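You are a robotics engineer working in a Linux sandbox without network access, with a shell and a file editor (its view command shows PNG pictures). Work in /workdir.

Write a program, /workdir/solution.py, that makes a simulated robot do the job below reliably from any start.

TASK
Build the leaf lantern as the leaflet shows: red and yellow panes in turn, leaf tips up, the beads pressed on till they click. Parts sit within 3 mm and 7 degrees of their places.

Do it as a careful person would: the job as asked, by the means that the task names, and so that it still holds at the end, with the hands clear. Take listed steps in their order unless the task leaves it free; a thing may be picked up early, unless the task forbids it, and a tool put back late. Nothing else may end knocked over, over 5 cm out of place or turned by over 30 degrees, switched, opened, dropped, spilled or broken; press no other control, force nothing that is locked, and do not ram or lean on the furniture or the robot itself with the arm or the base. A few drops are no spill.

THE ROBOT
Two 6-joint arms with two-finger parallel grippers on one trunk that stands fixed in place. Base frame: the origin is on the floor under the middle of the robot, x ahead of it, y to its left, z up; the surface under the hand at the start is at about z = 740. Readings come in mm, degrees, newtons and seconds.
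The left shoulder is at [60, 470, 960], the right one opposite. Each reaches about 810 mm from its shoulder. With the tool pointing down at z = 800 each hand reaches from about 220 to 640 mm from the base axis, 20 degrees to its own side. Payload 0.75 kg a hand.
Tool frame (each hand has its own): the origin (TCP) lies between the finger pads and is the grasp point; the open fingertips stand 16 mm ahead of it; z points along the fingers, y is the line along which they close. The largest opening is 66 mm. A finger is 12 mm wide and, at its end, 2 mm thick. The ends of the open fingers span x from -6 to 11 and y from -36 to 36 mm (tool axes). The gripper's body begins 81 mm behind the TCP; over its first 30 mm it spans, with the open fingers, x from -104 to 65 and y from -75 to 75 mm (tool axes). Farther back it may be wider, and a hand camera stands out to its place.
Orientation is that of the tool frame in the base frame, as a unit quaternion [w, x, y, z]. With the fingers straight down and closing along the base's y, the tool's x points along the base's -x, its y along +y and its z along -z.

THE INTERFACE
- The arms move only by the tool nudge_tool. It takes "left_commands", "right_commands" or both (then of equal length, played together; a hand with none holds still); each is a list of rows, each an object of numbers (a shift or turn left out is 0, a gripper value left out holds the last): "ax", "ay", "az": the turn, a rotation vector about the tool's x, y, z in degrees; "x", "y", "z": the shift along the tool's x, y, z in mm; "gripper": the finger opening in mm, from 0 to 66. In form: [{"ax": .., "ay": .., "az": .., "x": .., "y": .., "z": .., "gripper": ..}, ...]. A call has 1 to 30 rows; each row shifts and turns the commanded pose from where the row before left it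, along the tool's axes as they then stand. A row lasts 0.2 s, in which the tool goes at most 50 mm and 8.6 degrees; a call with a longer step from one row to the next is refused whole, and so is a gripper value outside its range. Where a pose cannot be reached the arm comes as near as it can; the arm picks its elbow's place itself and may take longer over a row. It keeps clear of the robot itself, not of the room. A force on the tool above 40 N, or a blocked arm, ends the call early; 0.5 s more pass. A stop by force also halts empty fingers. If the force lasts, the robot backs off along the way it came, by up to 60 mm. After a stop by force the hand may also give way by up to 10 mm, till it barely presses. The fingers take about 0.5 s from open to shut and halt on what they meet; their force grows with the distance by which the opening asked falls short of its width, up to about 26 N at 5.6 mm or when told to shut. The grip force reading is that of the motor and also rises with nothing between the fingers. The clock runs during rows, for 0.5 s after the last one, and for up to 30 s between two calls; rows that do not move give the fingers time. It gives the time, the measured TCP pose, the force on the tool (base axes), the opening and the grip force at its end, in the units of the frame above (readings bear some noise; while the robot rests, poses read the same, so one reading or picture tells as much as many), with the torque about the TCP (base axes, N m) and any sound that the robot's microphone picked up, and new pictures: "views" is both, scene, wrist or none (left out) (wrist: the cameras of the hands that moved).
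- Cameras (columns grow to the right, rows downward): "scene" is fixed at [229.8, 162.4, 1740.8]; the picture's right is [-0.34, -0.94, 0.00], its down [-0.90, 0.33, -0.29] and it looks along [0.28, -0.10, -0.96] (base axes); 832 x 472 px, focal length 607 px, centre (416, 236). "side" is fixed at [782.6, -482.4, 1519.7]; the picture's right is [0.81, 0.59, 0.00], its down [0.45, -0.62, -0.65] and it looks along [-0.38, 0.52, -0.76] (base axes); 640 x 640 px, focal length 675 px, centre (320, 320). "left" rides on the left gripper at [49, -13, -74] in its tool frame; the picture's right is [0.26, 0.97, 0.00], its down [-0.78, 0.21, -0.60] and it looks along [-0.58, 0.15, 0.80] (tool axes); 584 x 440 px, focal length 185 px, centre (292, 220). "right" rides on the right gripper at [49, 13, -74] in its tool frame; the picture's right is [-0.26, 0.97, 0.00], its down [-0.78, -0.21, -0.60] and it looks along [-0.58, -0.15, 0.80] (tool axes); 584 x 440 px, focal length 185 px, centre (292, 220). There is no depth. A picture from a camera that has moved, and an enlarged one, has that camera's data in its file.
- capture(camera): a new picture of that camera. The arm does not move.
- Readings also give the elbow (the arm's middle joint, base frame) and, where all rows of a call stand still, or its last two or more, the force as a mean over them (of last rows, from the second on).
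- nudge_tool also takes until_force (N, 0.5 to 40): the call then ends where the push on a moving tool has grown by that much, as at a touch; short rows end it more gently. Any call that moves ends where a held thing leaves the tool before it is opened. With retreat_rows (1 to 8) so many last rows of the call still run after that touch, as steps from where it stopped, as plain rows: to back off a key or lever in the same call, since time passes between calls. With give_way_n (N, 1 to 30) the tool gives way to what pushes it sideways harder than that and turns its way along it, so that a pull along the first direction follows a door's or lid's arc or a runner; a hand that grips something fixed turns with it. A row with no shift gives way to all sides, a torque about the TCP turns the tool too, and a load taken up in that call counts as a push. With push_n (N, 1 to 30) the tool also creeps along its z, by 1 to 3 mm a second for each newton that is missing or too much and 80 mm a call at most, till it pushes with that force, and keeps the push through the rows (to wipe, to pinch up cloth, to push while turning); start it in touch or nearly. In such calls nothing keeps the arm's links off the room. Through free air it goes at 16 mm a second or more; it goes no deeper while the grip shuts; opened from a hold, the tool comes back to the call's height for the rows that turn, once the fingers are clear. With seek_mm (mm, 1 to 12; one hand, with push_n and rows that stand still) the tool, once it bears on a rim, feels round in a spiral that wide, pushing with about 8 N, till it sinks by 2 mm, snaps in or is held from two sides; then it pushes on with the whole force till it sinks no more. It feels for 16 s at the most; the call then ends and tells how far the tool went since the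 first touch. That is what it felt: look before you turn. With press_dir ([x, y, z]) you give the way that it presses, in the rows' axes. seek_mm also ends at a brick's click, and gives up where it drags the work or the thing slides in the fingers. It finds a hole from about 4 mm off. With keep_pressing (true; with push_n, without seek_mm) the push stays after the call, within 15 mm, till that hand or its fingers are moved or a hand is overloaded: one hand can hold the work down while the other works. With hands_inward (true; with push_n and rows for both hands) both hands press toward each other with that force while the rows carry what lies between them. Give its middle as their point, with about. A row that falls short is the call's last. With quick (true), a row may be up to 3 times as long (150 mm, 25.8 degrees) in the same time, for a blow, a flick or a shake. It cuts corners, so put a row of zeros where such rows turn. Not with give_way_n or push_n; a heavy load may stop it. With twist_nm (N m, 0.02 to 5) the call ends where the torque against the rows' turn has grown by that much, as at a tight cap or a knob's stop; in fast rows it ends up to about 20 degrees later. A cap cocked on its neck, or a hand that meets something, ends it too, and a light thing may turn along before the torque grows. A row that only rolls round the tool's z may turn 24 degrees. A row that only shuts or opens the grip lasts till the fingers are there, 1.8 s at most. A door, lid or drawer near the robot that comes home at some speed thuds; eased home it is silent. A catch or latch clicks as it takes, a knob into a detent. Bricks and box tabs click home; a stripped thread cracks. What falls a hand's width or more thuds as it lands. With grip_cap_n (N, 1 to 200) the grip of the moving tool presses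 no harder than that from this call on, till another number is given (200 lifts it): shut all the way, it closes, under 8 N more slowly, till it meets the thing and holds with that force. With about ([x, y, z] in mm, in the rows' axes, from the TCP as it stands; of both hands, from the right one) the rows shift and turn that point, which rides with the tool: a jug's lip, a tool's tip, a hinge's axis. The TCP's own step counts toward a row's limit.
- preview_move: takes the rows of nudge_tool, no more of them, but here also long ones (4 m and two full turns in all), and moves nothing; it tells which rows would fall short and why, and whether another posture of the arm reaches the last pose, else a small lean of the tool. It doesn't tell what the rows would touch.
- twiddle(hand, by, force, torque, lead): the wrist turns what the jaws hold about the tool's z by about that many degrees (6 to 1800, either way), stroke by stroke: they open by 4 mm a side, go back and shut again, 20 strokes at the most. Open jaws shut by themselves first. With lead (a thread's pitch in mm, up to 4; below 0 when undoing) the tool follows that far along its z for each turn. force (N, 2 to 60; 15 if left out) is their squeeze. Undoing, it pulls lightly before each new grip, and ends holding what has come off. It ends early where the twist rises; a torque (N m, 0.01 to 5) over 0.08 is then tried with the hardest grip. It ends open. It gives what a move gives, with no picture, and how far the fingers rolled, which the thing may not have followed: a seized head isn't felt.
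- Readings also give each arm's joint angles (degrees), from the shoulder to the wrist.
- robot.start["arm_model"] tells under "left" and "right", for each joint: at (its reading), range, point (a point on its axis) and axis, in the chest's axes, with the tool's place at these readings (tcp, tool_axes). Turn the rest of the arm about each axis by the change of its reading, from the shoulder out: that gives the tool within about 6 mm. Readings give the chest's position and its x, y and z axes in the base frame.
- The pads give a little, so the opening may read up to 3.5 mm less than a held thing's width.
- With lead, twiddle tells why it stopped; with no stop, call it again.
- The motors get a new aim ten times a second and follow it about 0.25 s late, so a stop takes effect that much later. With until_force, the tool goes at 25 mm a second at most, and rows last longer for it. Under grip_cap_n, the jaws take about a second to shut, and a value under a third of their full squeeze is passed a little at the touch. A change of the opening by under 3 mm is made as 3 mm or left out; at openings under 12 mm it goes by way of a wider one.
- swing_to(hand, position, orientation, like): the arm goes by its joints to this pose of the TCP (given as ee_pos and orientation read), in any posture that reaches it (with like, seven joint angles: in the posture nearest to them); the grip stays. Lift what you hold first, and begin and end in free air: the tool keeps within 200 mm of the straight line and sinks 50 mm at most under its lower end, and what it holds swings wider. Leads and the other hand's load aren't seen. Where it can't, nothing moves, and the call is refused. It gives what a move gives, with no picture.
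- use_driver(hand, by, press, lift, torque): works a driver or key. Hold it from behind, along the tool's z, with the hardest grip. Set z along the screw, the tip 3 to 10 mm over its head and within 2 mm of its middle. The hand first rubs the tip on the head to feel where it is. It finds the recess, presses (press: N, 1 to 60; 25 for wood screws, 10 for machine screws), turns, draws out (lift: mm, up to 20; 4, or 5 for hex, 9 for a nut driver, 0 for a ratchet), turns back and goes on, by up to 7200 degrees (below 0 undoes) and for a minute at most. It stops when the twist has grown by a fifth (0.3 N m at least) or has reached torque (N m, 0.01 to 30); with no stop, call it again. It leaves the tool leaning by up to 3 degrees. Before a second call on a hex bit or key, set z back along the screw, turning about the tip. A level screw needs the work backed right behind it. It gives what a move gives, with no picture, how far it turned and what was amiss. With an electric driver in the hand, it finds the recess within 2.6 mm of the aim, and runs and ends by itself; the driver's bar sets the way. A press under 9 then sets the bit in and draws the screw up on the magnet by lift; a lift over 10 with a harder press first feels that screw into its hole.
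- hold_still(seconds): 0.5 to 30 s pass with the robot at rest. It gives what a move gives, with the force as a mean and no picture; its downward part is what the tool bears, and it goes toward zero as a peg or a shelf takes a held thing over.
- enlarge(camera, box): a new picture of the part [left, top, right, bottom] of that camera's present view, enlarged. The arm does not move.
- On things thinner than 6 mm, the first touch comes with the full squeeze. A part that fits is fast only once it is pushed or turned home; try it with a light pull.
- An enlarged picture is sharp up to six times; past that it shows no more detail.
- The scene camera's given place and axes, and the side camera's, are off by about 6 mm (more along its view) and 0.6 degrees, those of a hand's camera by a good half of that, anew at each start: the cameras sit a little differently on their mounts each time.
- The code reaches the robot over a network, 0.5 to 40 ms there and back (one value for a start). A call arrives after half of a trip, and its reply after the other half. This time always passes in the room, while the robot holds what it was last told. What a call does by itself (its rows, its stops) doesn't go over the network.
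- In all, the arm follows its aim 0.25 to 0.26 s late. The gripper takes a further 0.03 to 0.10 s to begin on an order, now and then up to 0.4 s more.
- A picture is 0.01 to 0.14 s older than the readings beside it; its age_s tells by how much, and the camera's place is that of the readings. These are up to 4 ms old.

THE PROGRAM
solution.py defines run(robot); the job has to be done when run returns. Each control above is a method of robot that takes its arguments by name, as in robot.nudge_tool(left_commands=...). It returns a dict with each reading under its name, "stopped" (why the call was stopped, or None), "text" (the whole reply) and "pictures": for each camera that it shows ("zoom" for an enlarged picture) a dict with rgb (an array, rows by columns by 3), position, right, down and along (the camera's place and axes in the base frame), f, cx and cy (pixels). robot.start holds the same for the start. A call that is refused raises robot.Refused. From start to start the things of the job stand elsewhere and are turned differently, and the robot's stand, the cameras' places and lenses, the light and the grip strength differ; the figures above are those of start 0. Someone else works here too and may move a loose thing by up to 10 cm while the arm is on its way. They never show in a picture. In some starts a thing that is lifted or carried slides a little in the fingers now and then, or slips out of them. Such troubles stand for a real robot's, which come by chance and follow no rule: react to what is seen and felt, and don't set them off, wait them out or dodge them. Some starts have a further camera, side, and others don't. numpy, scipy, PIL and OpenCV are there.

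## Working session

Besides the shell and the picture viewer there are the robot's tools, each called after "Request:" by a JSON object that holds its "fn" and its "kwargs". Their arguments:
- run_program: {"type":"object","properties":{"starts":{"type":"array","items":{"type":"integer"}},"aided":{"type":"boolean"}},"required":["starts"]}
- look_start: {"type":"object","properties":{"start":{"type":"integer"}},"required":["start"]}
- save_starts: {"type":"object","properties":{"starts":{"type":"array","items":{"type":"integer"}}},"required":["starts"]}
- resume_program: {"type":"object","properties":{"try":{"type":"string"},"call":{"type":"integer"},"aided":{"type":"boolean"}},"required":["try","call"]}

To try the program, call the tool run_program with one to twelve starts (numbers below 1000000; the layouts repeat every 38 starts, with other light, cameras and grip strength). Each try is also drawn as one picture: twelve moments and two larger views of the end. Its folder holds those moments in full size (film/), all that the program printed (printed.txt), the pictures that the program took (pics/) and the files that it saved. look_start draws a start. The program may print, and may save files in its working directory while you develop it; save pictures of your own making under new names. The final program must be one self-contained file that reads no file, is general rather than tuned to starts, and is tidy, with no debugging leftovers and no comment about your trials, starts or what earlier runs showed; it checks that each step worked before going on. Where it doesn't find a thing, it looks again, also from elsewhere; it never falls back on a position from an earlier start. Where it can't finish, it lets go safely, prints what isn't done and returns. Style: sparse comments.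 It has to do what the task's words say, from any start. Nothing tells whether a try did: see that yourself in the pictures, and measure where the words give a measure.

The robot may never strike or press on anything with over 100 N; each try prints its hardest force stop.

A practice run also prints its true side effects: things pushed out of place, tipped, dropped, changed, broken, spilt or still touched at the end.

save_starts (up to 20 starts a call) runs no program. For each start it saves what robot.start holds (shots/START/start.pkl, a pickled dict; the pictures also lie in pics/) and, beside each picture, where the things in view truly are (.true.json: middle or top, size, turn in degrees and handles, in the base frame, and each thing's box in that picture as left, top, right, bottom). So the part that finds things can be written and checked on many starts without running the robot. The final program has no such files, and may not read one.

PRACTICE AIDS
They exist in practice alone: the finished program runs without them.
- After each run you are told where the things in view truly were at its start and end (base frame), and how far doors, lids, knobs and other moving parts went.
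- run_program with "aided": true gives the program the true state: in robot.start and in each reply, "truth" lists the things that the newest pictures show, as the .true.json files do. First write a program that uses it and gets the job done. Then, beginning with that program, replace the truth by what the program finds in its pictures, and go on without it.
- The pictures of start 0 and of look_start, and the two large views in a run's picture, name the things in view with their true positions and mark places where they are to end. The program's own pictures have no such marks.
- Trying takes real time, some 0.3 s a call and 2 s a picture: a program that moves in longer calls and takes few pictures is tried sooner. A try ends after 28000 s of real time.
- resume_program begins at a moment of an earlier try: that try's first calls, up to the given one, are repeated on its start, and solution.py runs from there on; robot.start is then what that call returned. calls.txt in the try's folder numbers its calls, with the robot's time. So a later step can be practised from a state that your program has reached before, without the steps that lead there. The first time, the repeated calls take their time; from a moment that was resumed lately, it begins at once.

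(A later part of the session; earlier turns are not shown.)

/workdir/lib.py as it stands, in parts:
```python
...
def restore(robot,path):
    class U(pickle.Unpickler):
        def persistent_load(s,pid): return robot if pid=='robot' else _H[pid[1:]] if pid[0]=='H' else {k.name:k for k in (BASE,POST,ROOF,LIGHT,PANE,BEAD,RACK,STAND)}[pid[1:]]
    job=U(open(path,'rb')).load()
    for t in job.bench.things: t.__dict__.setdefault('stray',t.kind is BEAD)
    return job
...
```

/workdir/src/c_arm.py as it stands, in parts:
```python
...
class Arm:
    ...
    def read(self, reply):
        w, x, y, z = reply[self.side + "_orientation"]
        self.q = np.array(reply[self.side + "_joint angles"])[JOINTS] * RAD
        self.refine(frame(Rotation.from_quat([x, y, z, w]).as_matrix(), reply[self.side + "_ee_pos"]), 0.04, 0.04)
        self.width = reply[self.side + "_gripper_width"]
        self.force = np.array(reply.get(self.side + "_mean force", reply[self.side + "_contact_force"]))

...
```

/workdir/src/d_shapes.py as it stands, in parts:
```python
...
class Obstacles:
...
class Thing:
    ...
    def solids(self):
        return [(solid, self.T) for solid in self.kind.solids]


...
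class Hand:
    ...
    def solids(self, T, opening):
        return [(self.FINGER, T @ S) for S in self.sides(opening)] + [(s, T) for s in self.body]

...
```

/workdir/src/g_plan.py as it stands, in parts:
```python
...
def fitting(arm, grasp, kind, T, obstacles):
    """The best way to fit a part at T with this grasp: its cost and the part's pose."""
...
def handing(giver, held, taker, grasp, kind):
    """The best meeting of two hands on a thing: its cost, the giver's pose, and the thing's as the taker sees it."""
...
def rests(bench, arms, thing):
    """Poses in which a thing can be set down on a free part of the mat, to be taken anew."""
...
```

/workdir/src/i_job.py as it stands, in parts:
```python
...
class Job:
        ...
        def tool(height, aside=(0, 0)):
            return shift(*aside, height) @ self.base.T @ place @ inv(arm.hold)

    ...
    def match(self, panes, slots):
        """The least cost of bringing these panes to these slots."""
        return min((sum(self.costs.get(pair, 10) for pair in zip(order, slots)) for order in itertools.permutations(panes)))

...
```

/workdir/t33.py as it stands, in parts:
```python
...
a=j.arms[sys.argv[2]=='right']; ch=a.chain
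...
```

View /workdir/pics/m.png

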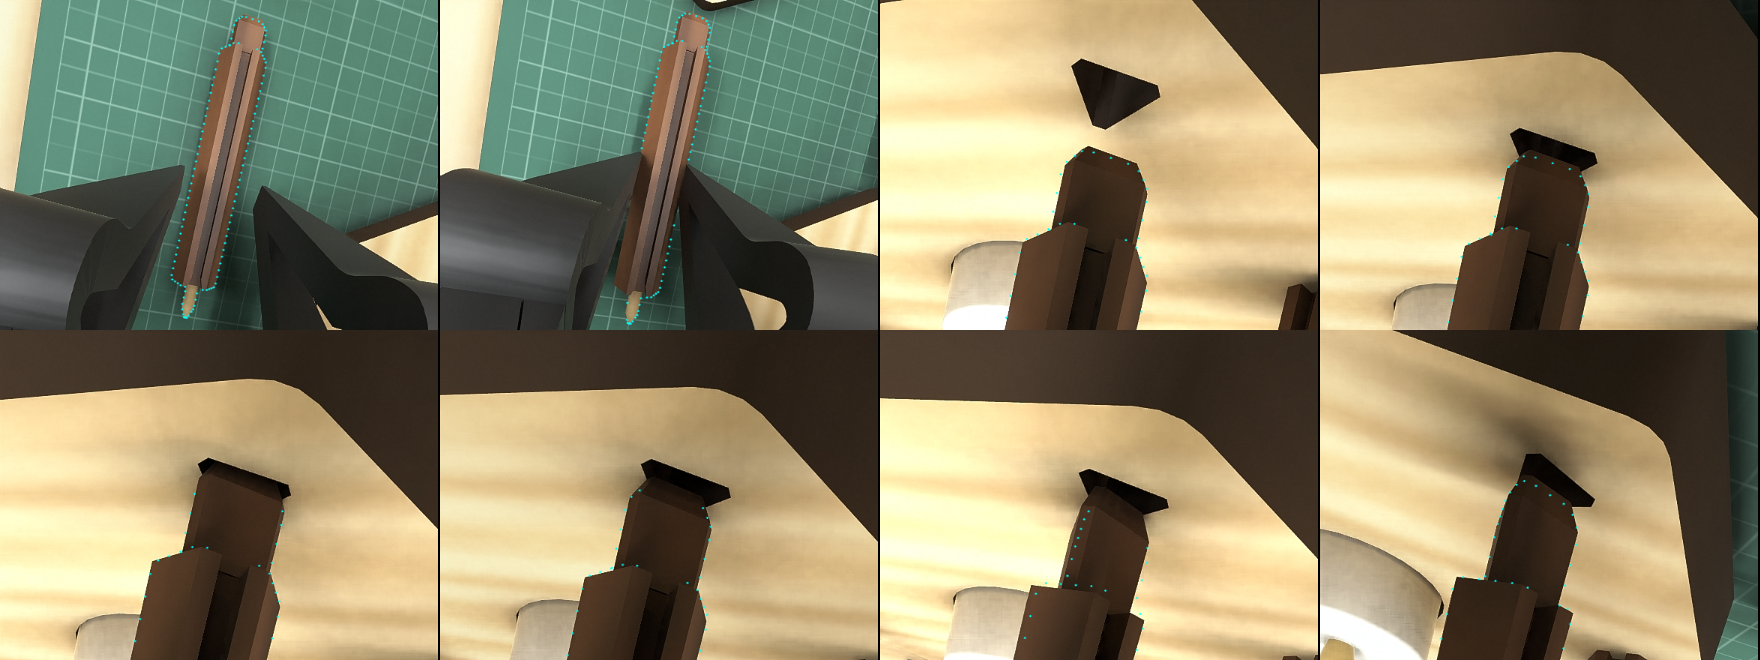

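```bash
cd /workdir; cat > t45.py <<'EOF'
import sys,re,glob
for f in sorted(glob.glob('runs/%s_*/log.txt'%sys.argv[1])):
    L=open(f).read().split('\n'); out=[]; on=False; probes=0
    for i,l in enumerate(L):
        m=re.match(r'(post|pane|roof|tea light) (\d) from (\[.*?\]) (\S+) (.*)',l)
        if m:
            s=eval(m.group(5).replace('np.float64','')); g=s[0][2]
            glean=(m.group(1)=='post' and g[3]!=(1.5,5)) or (m.group(1)=='pane' and g[3] not in ((2,8),(2,10))) or (s[0][0]=='take' and g[2] in (90,-90))
            if glean or on:
                on=True; out.append('%s %s %s %s | '%(m.group(1),m.group(2),m.group(3),m.group(4))+' '.join('%s:%s:%s/%s/%s/%d'%(v,a,','.join(map(str,g[0])),g[1],g[2],k) for v,a,g,k in s))
        elif on:
            if l.startswith('  probe'): out[-1]+=' P'
            elif l.startswith('  grip'): out[-1]+=' grip'+l.split()[2]
            elif l.startswith('  hold') and out[-1][-1]!='P' and 'grip' in out[-1].split()[-1]: out[-1]+=' hold'+re.sub(r' +',' ',l[l.index('['):l.index(']')+7])
            elif 'TROUBLE' in l or 'Stopped' in l: out.append('   '+l)
            elif l.startswith('checkpoint'): on='trouble' in l; out[-1]+=' ck'+l.split()[1]
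    print('==',f[9:17]); print('\n'.join(out))
EOF
python3 t45.py 035 | cut -c1-230
```

```text
== start152
post 2 [537.33 414.29   8.3 ] 8.5 | take:l:0,0,57/0/-60/0 fit:l:0,0,57/0/-60/0 grip17.1 hold[-0.08 0.11 0.83 0.03 -0.25 -0.14] 0.64 
post 2 [538.88 413.48  30.12] 5.2 | fit:l:0,0,57/0/-60/1 P ck393
pane 2 [464.57  -6.28  11.38] 11.1 | take:r:0,0,36/0/90/0 offer:r:0,0,36/0/90/0 take:l:0,0,76/90/15/0 fit:l:0,0,76/90/15/0 grip52.8 hold[ 0.68 0.99 -0.13 -0.49 0.76 1.77] 0.56 
pane 2 [461.61  -4.82  27.88] 6.5 | offer:r:0,0,36/0/90/1 take:l:0,0,76/90/15/0 fit:l:0,0,76/90/15/0 grip1.9 hold[-0.22 0.07 -0.73 0.09 0.87 -0.13] 0.56 
pane 2 [384.51 -29.63 227.39] 1.4 | fit:l:0,0,76/90/15/1 P ck683
== start153
post 3 [559.75 390.56  21.66] 7.4 | take:l:0,0,30/0/115/0 offer:l:0,0,30/0/115/0 take:r:0,0,85/30/30/0 fit:r:0,0,85/30/30/0 grip16.7 hold[-1.22 0.45 0.13 0.4 0.18 0.11] 0.76 
post 3 [561.54 390.48  44.27] 6.0 | offer:l:0,0,30/0/115/1 take:r:0,0,85/30/30/0 fit:r:0,0,85/30/30/0 grip15.6 hold[ 0.45 -0.93 -2.68 0.33 1.54 -1.64] 0.54 
post 3 [381.5   25.78 246.09] 1.0 | fit:r:0,0,85/30/30/1 P P ck451
pane 1 [561.37 -18.9    1.6 ] 11.7 | take:r:0,0,36/0/130/0 offer:r:0,0,36/0/130/0 take:l:0,0,77/0/15/0 fit:l:0,0,77/0/15/0 grip52.8 hold[-0.8 -0.54 0.51 -0.2 0.18 0.56] 0.73 
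pane 1 [559.91 -17.35  21.71] 9.4 | offer:r:0,0,36/0/130/1 take:l:0,0,77/0/15/0 fit:l:0,0,77/0/15/0 grip52.8 hold[-1.19 0.33 0.84 -0.13 0.04 -0.21] 0.89 
pane 1 [395.85 -32.   226.63] 3.7 | fit:l:0,0,77/0/15/1 P ck775
== start154
post 2 [532.33 304.48   3.81] 7.5 | take:l:0,0,30/0/-60/0 fit:l:0,0,30/0/-60/0 grip17.0 hold[-1.03 -0.38 -0.02 0.29 -0.45 -0.13] 0.98 
post 2 [532.07 304.87  23.22] 6.5 | fit:l:0,0,30/0/-60/1 P ck354
post 3 [581.96 264.54   8.73] 8.6 | take:l:0,0,30/60/115/0 offer:l:0,0,30/60/115/0 take:r:0,0,85/30/42/0 fit:r:0,0,85/30/42/0 grip17.2 hold[ 0.35 -0.49 0.37 0.23 0. 0.58] 0.59 
post 3 [582.95 265.31  30.21] 6.8 | offer:l:0,0,30/60/115/1 take:r:0,0,85/30/42/0 fit:r:0,0,85/30/42/0 grip15.1 hold[ 0.94 -0.46 0.29 -0.16 1.41 0.63] 0.72 
post 3 [325.12  36.96 241.47] 1.5 | fit:r:0,0,85/30/42/1 P ck408
pane 1 [441.47 -14.03  18.94] 7.0 | take:r:0,0,8/0/110/0 offer:r:0,0,8/0/110/0 take:l:0,0,76/90/0/0 fit:l:0,0,76/90/0/0 grip53.0 hold[-1.01 -0.4 0.88 -0.52 0.11 -1.14] 0.83 
pane 1 [444.05 -13.89  41.32] 5.7 | offer:r:0,0,8/0/110/1 take:l:0,0,76/90/0/0 fit:l:0,0,76/90/0/0 grip2.0 hold[ 0.14 -0.63 0.32 -0.07 -0.07 -0.35] 0.57 
pane 1 [399.18  -6.96 235.27] 0.3 | fit:l:0,0,76/90/0/1 P ck636
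== start155

== start156
post 2 [356.75 219.56   8.03] 6.5 | take:l:0,0,57/0/60/0 fit:l:0,0,57/0/60/0 grip17.0 hold[-0.44 0.14 -2.21 0.26 -0.03 -0.45] 0.77 
post 2 [356.98 219.36  29.02] 3.8 | fit:l:0,0,57/0/60/1 P P P P P P P P
     TROUBLE the post does not go in ck418
post 2 [416.08 133.85  35.6 ] 15.0 | fit:l:0,0,57/0/60/3 P P P P P P P P
     TROUBLE the post does not go in ck502
   Stopped: there is no free place for the post. ck502
== start157
post 2 [478.13 183.65  20.85] 7.8 | take:l:0,0,30/60/115/0 offer:l:0,0,30/60/115/0 take:r:0,0,85/90/15/0 fit:r:0,0,85/90/15/0 grip15.0 hold[-1.05 0.16 -0.8 -0.09 0.49 -0.37] 0.5 0
post 2 [476.62 182.26  40.68] 5.7 | offer:l:0,0,30/60/115/1 take:r:0,0,85/90/15/0 fit:r:0,0,85/90/15/0 grip16.5 hold[-1.33 0.92 0.89 0.75 0.62 -0.39] 0.44 
post 2 [381.52  29.25 244.61] 0.5 | fit:r:0,0,85/90/15/1 P ck517
post 3 [560.62 285.62  24.95] 9.2 | take:l:0,0,57/0/135/0 offer:l:0,0,57/0/135/0 take:r:0,0,85/30/15/0 fit:r:0,0,85/30/15/0 grip16.9 hold[ 0.39 -0.41 0.55 -0.17 0.04 0.71] 0.84 
post 3 [560.59 284.71  47.93] 7.9 | offer:l:0,0,57/0/135/1 take:r:0,0,85/30/15/0 fit:r:0,0,85/30/15/0 grip15.0 hold[-0.53 0.17 -0.27 -0.71 0.34 0.28] 0.5 0
post 3 [390.35  57.01 233.11] 0.5 | fit:r:0,0,85/30/15/1 P P ck589
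pane 4 [ 494.66 -184.61    1.12] 11.7 | take:r:0,0,8/0/70/0 offer:r:0,0,8/0/70/0 take:l:0,0,77/0/42/0 fit:l:0,0,77/0/42/0 grip52.8 hold[ 0.38 0.2 -0.58 -0.3 0.13 -0. ] 0.74 
pane 4 [ 496.12 -185.54   18.41] 10.5 | offer:r:0,0,8/0/70/1 take:l:0,0,77/0/42/0 fit:l:0,0,77/0/42/0 grip52.8 hold[ 1.21 -0.2 -0.05 0.14 0.17 -0.12] 0.88 
pane 4 [399.39  -0.51 227.74] 4.9 | fit:l:0,0,77/0/42/1 P ck984
== start158
post 2 [478.41 433.99  24.55] 7.8 | take:l:0,0,57/60/-60/0 fit:l:0,0,57/60/-60/0 grip17.1 hold[ 0.54 0.21 -0.41 -0.06 0.22 -0.03] 0.49 
post 2 [476.87 433.96  46.23] 5.4 | fit:l:0,0,57/60/-60/1 P ck352
post 3 [481.9  360.98  22.19] 8.5 | take:l:0,0,30/60/115/0 offer:l:0,0,30/60/115/0 take:r:0,0,85/30/30/0 fit:r:0,0,85/30/30/0 grip17.1 hold[-0.02 0.21 -0.04 0.05 -1.56 0.05] 0.82 
post 3 [483.76 360.83  44.48] 6.8 | offer:l:0,0,30/60/115/1 take:r:0,0,85/30/30/0 fit:r:0,0,85/30/30/0 grip15.1 hold[-0.64 0.24 -0.45 -0.52 -0.25 0.53] 0.88 
post 3 [327.17  33.73 240.31] 1.4 | fit:r:0,0,85/30/30/1 P ck415
pane 1 [423.62  20.69  24.82] 9.9 | take:r:0,0,20/0/130/0 offer:r:0,0,20/0/130/0 take:l:0,0,77/0/15/0 fit:l:0,0,77/0/15/0 grip52.9 hold[-0.36 0.5 0.43 0.52 -0.27 0.57] 0.63 
pane 1 [423.81  22.03  45.79] 9.3 | offer:r:0,0,20/0/130/1 take:l:0,0,77/0/15/0 fit:l:0,0,77/0/15/0 grip52.9 hold[-0.42 0.31 -0.06 0.27 0.09 0.03] 0.87 
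pane 1 [398.17 -17.08 233.63] 3.8 | fit:l:0,0,77/0/15/1 P ck667
pane 0 [531.93 -69.87   1.58] 22.1 | take:r:0,0,8/0/70/0 offer:r:0,0,8/0/70/0 take:l:0,0,77/0/15/0 fit:l:0,0,77/0/15/0 grip52.9 hold[ 0.03 0.46 -0.69 -0.08 -0.32 -0.75] 0.63 
pane 0 [531.84 -69.84  21.65] 9.3 | offer:r:0,0,8/0/70/1 take:l:0,0,77/0/15/0 fit:l:0,0,77/0/15/0 grip52.9 hold[-0.14 0.33 -0.44 -0.14 -0.15 -0.09] 0.65 
pane 0 [327.91 -10.66 234.03] 4.0 | fit:l:0,0,77/0/15/1 P ck755
== start159
post 2 [461.32 226.46   2.51] 3.4 | take:l:0,0,57/60/45/0 fit:l:0,0,57/60/45/0 grip17.1 hold[-0.04 -0.25 -0.19 0.26 0.35 -0.28] 0.7 0
post 2 [462.32 228.26  23.93] 2.4 | fit:l:0,0,57/60/45/1 P ck371
post 3 [402.73 240.51   3.52] 8.3 | take:l:0,0,30/60/90/0 offer:l:0,0,30/60/90/0 take:r:0,0,85/30/30/0 fit:r:0,0,85/30/30/0 grip17.1 hold[-0.78 -0.12 0.42 0.08 -0.93 -0.08] 0.76 
post 3 [403.16 240.5   22.78] 6.0 | offer:l:0,0,30/60/90/1 take:r:0,0,85/30/30/0 fit:r:0,0,85/30/30/0 grip15.2 hold[ 0.08 -0.44 0.08 -0.46 -0.23 1.17] 0.74 
post 3 [385.18  29.78 226.48] 0.8 | fit:r:0,0,85/30/30/1 P ck427
```

```bash
cd /workdir; cat > t46.py <<'EOF'
from lib import *
job=restore(None,'runs/035_start156/ck_0418.pkl')
arm=job.arms[0]; th=arm.thing
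print(np.round(inv(arm.hold),2), arm.grasp.name)
held=arm.held(1)
for g in HANDLING[POST].grasps:
    r=handing(arm,held,arm.other,g,POST)
    if r: print(g.name,round(r[0],1), [ (lambda f: f and round(f[0],1))(fitting(arm.other,g._replace(slack=s),POST,job.base.T@SLOTS[POST][job.slot],Obstacles(job.bench.fixed+job.bench.solids(th)))) for s in (0,2)])
print(job.slot,[ (g.name,a.side) for a in job.arms for g in HANDLING[POST].grasps if fitting(a,g._replace(slack=2),POST,job.base.T@SLOTS[POST][job.slot],Obstacles(job.bench.fixed+job.bench.solids(th)))])
print([T[:3,3] for T in rests(job.bench,job.arms,th)])
EOF
python3 t46.py | cut -c1-1500; cat t33.py
```

```text
[[-0.15 -0.48  0.86 -8.9 ]
 [-0.1   0.88  0.47 -4.9 ]
 [-0.98 -0.01 -0.18 59.44]
 [ 0.    0.    0.    1.  ]] ((0, 0, 57), 0, 60, (2, 12.535898384862247))
2 [(((0, 0, 85), 30, 0, (1.5, 5)), 'left'), (((0, 0, 85), 30, 15, (1.5, 5)), 'left'), (((0, 0, 85), 30, 30, (1.5, 5)), 'left'), (((0, 0, 85), 30, 42, (1.5, 5)), 'left'), (((0, 0, 85), 30, 52, (1.5, 5)), 'left'), (((0, 0, 85), 30, 62, (1.5, 5)), 'left'), (((0, 0, 85), 30, -25, (1.5, 5)), 'left'), (((0, 0, 85), 90, 0, (1.5, 5)), 'left'), (((0, 0, 85), 90, 15, (1.5, 5)), 'left'), (((0, 0, 85), 90, 30, (1.5, 5)), 'left'), (((0, 0, 85), 90, 42, (1.5, 5)), 'left'), (((0, 0, 85), 90, 52, (1.5, 5)), 'left'), (((0, 0, 85), 90, 62, (1.5, 5)), 'left'), (((0, 0, 85), 90, -25, (1.5, 5)), 'left'), (((0, 0, 60), 30, 0, (1.5, 5)), 'left'), (((0, 0, 60), 30, 15, (1.5, 5)), 'left'), (((0, 0, 60), 30, 30, (1.5, 5)), 'left'), (((0, 0, 60), 30, 42, (1.5, 5)), 'left'), (((0, 0, 60), 30, 52, (1.5, 5)), 'left'), (((0, 0, 60), 30, 62, (1.5, 5)), 'left'), (((0, 0, 60), 30, -25, (1.5, 5)), 'left'), (((0, 0, 60), 90, 0, (1.5, 5)), 'left'), (((0, 0, 60), 90, 15, (1.5, 5)), 'left'), (((0, 0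, 60), 90, 30, (1.5, 5)), 'left'), (((0, 0, 60), 90, 42, (1.5, 5)), 'left'), (((0, 0, 60), 90, 52, (1.5, 5)), 'left'), (((0, 0, 60), 90, 62, (1.5, 5)), 'left'), (((0, 0, 60), 90, -25, (1.5, 5)), 'left'), (((0, 0, 32), 30, 0, (1.5, 5)), 'left'), (((0, 0, 32), 30, 15, (1.5, 5)), 'left'), (((0, 0, 32), 30, 30, (1.5, 5)), 'left'), (((0, 0, 32), 30, 42, (1.5, 5)), 'left'), (((0, 0, 32), 30, 52, (1.5, 5)), 'left'), (((0, 0, 32), 30, 62, (1.5, 5)), 'left'), (((0, 0, 32), 30, -25, (1.5, 5)), 'left'), (((0, 0, 32), 90, 0, (1.5, 
[]
from lib import *
M=pickle.load(open('runs/%s/moves.pkl'%sys.argv[1],'rb'))
import glob
j=restore(None,sorted(glob.glob('runs/%s/ck_*.pkl'%sys.argv[1]))[0])
a=j.arms[sys.argv[2]=='right']; ch=a.chain
for m in M:
    side,free,n,pause,q0,c0,anchor,way,run,cmd,q1,load,J,call=m
    if side==a.side and int(sys.argv[3])<=call<=int(sys.argv[4]):
        d=np.degrees(cmd-q1); g=gap(ch.fk(q1),ch.fk(cmd))/DEG
        w=ch.links(cmd)[2][4]-ch.shoulder; w1=ch.links(q1)[2][4]-ch.shoulder
        print(call,'F' if free else '-',n,'q',np.degrees(q1)[[1,2,4]].round(),'mv',np.degrees(q1-q0)[[1,2,4]].round(1),'d',d[[1,2,4]].round(2),'rad %.1f'%(np.linalg.norm(w)-np.linalg.norm(w1)),'cart',g[:3].round(1))
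```

```bash
cd /workdir; cat > t47.py <<'EOF'
from lib import *
import glob
for run,ck in [a.split('@') for a in sys.argv[1:]]:
    ck=int(ck)
    M=pickle.load(open('runs/%s/moves.pkl'%run,'rb')); j=restore(None,'runs/%s/ck_%04d.pkl'%(run,ck)); print(run,j.bench.low,j.bench.high,j.base.T[:2,3])
    for m in M:
        side,free,n,pause,q0,c0,anchor,way,r,cmd,q1,load,J,call=m
        a=j.arms[side=='right']
        if ck-7<=call<=ck:
            f=lambda q:(a.cal.tool(q)[:3,3].round(),a.cal.tool(q)[:3,2].round(1))
            print(call,side,n,*f(q0),'->',*f(anchor),'at',*f(q1))
EOF
python3 t47.py 035_start152@419 035_start157@782 035_start159@448
```

```text
035_start152 [ 333. -256.] [657. 458.] [520.05  99.9 ]
412 right 3 [ 502. -233.   88.] [-0.   0.7 -0.7] -> [ 503. -233.   98.] [-0.   0.7 -0.7] at [ 503. -233.   95.] [-0.   0.7 -0.7]
413 right 3 [ 503. -233.   95.] [-0.   0.7 -0.7] -> [ 503. -233.  105.] [-0.   0.7 -0.7] at [ 503. -233.  102.] [-0.   0.7 -0.7]
416 right 2 [ 504. -232.  101.] [-0.   0.7 -0.7] -> [ 504. -232.  113.] [-0.   0.7 -0.7] at [ 503. -234.  108.] [-0.   0.7 -0.8]
419 right 22 [ 503. -234.  108.] [-0.   0.7 -0.8] -> [532.  44. 231.] [ 0.6  0.3 -0.7] at [ 533. -220.  158.] [ 0.   0.5 -0.9]
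035_start157 [ 282. -358.] [609. 359.] [470.6   -0.08]
775 right 2 [ 558. -315.   92.] [-0.   0.3 -1. ] -> [ 557. -314.   99.] [-0.   0.3 -1. ] at [ 559. -315.   99.] [-0.   0.3 -1. ]
776 right 2 [ 559. -315.   99.] [-0.   0.3 -1. ] -> [ 557. -314.  106.] [-0.   0.3 -1. ] at [ 558. -314.  106.] [-0.   0.3 -1. ]
779 right 1 [ 558. -313.  106.] [-0.   0.3 -1. ] -> [ 558. -313.  112.] [-0.   0.3 -1. ] at [ 559. -314.  112.] [-0.   0.3 -1. ]
782 right 17 [ 559. -314.  112.] [-0.   0.3 -1. ] -> [500. -45. 234.] [ 0.2  0.1 -1. ] at [ 558. -197.  201.] [ 0.1  0.2 -1. ]
035_start159 [ 282. -256.] [606. 458.] [469.5  100.59]
441 right 2 [ 559. -218.   94.] [-0.   0.7 -0.8] -> [ 560. -218.  101.] [-0.   0.7 -0.7] at [ 559. -218.  100.] [-0.   0.7 -0.8]
442 right 2 [ 559. -218.  100.] [-0.   0.7 -0.8] -> [ 560. -218.  107.] [-0.   0.7 -0.7] at [ 560. -218.  104.] [-0.   0.7 -0.8]
445 right 1 [ 560. -218.  105.] [-0.   0.7 -0.8] -> [ 560. -218.  111.] [-0.   0.7 -0.8] at [ 560. -218.  108.] [-0.   0.7 -0.8]
448 right 24 [ 560. -218.  108.] [-0.   0.7 -0.8] -> [493.  53. 233.] [ 0.6  0.3 -0.7] at [ 551. -211.  165.] [-0.   0.5 -0.9]
```

```bash
cd /workdir; grep -c SHORT runs/03[345]_*/log.txt | grep -v ':0'; grep -h -B6 -A3 -E 'SHORT' runs/03[345]_*/log.txt | grep -v -E '^    #|draw|   T ' | cut -c1-200; grep -h '!!' runs/03[345]_*/log.txt | grep -v -E 'snap|thud|purpose' | cut -c1-250 | sort | uniq -c
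```

```text
runs/033_start84/log.txt:1
runs/034_start117/log.txt:1
  hold post [-0.31 -0.11 -0.31  0.45 -0.14 -0.32] 0.86 0.87 144 2
post 0 from [610.82 279.41  21.72] 1.5 [('fit', 'l', ((0, 0, 85), 90, 42), 1)]
  SHORT [-0.5  -0.65 22.83 -0.72 -1.21 -0.04]
  TROUBLE the left arm was stopped
checkpoint 122 trouble cpu 18 {'swi': (3, 0.79), 'nud': (71, 2.28), 'cap': (32, 0.66), 'enl': (16, 0.55)}
--
  watch [ 0.07 -0.02  0.17 -0.   -0.    0.07] 1.0 26
  check [-4.41 -3.8   0.39 -3.88  0.86  0.31] 0.03 0.05 326
TROUBLE the post is not in its place
dropped post 1 [523.83  31.17  75.5 ] [480.25 170.17   1.  ]
  SHORT [ 9.05 -3.53 23.97 -1.58 -2.99 -0.15]
Traceback (most recent call last):
  File "solution.py", line 33, in run0
    views=job.sweep((*near[:2],20)+ring(35,0,3),[])
```

```bash
cd /workdir; python3 t47.py 033_start84@122 033_start84@129 2>&1 | head -20; ls runs/033_start84/ck_*; python3 t33.py 033_start84 left 115 128; sed -n 118,124p runs/033_start84/calls.txt | cut -c1-300
```

```text
033_start84 [ 333. -358.] [657. 356.] [519.21   1.42]
115 left 2 [610. 281.  95.] [ 0.3 -0.6 -0.8] -> [611. 280. 102.] [ 0.3 -0.6 -0.7] at [610. 281. 101.] [ 0.3 -0.6 -0.8]
116 left 2 [610. 281. 101.] [ 0.3 -0.6 -0.8] -> [611. 280. 108.] [ 0.3 -0.6 -0.7] at [610. 281. 106.] [ 0.3 -0.6 -0.8]
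117 left 2 [610. 281. 106.] [ 0.3 -0.6 -0.8] -> [611. 280. 113.] [ 0.3 -0.6 -0.7] at [611. 280. 110.] [ 0.3 -0.6 -0.7]
120 left 1 [611. 281. 111.] [ 0.3 -0.6 -0.7] -> [611. 281. 117.] [ 0.3 -0.6 -0.7] at [610. 280. 115.] [ 0.3 -0.6 -0.8]
121 left 20 [610. 280. 115.] [ 0.3 -0.6 -0.8] -> [572.  33. 134.] [ 0.3 -0.6 -0.7] at [571.  33. 157.] [ 0.4 -0.6 -0.7]
Traceback (most recent call last):
  File "/workdir/t47.py", line 5, in <module>
    M=pickle.load(open('runs/%s/moves.pkl'%run,'rb')); j=restore(None,'runs/%s/ck_%04d.pkl'%(run,ck)); print(run,j.bench.low,j.bench.high,j.base.T[:2,3])
                                                         ~~~~~~~^^^^^^^^^^^^^^^^^^^^^^^^^^^^^^^^^^^^^
  File "/workdir/lib.py", line 61, in restore
    job=U(open(path,'rb')).load()
          ~~~~^^^^^^^^^^^
FileNotFoundError: [Errno 2] No such file or directory: 'runs/033_start84/ck_0129.pkl'
runs/033_start84/ck_0039.pkl
runs/033_start84/ck_0105.pkl
runs/033_start84/ck_0122.pkl
runs/033_start84/ck_0142.pkl
runs/033_start84/ck_0198.pkl
runs/033_start84/ck_0240.pkl
runs/033_start84/ck_0277.pkl
runs/033_start84/ck_0342.pkl
runs/033_start84/ck_0381.pkl
runs/033_start84/ck_0427.pkl
runs/033_start84/ck_0459.pkl
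runs/033_start84/ck_0499.pkl
runs/033_start84/ck_0540.pkl
runs/033_start84/ck_0587.pkl
runs/033_start84/ck_0629.pkl
runs/033_start84/ck_0687.pkl
runs/033_start84/ck_0767.pkl
runs/033_start84/ck_0825.pkl
runs/033_start84/ck_0883.pkl
runs/033_start84/ck_0929.pkl
runs/033_start84/ck_0970.pkl
runs/033_start84/ck_1013.pkl
runs/033_start84/ck_1015.pkl
115 - 2 q [43. 75. 46.] mv [-0.5 -0.2  0.4] d [-2.73 -0.82  0.22] rad 2.3 cart [ 7.8 -1.6 33.3]
116 - 2 q [43. 75. 47.] mv [-0.5 -0.1  0.4] d [-2.74 -0.87  0.26] rad 2.4 cart [ 7.5 -1.5 33.5]
117 - 2 q [42. 74. 47.] mv [-0.4 -0.3  0.5] d [-2.85 -0.75  0.24] rad 2.1 cart [ 7.  -1.  33.9]
120 F 1 q [42. 74. 48.] mv [-0.4 -0.2  0.6] d [-2.74 -0.81  0.15] rad 2.2 cart [ 7.3 -0.8 33.4]
121 F 20 q [53. 46. 46.] mv [ 10.7 -27.9  -1.8] d [-0.56 -0.74 -0.5 ] rad 1.2 cart [ 3.5 -2.8 13.5]
123 F 2 q [55. 45. 45.] mv [ 2.5 -0.5 -0.5] d [-0.67 -0.58 -0.22] rad 0.9 cart [ 3.7 -1.2 12.8]
124 F 1 q [55. 46. 45.] mv [ 0.2  0.3 -0.4] d [-0.64  0.35 -0.53] rad -0.6 cart [ 1.  -0.8  6.4]
127 F 1 q [55. 48. 43.] mv [-0.1  1.9 -2. ] d [-1.79 -0.25 -0.1 ] rad 0.4 cart [ 3.5 -1.9 23.8]
128 F 1 q [55. 48. 43.] mv [ 0.  -0.1  0. ] d [-1.82 -0.8  -0.05] rad 1.3 cart [ 4.9 -3.2 27.9]
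118 160.6 s capture
119 160.7 s enlarge
120 161.8 s nudge_tool
121 166.7 s nudge_tool
122 167.5 s swing_to
123 168.9 s nudge_tool
124 169.8 s nudge_tool
```

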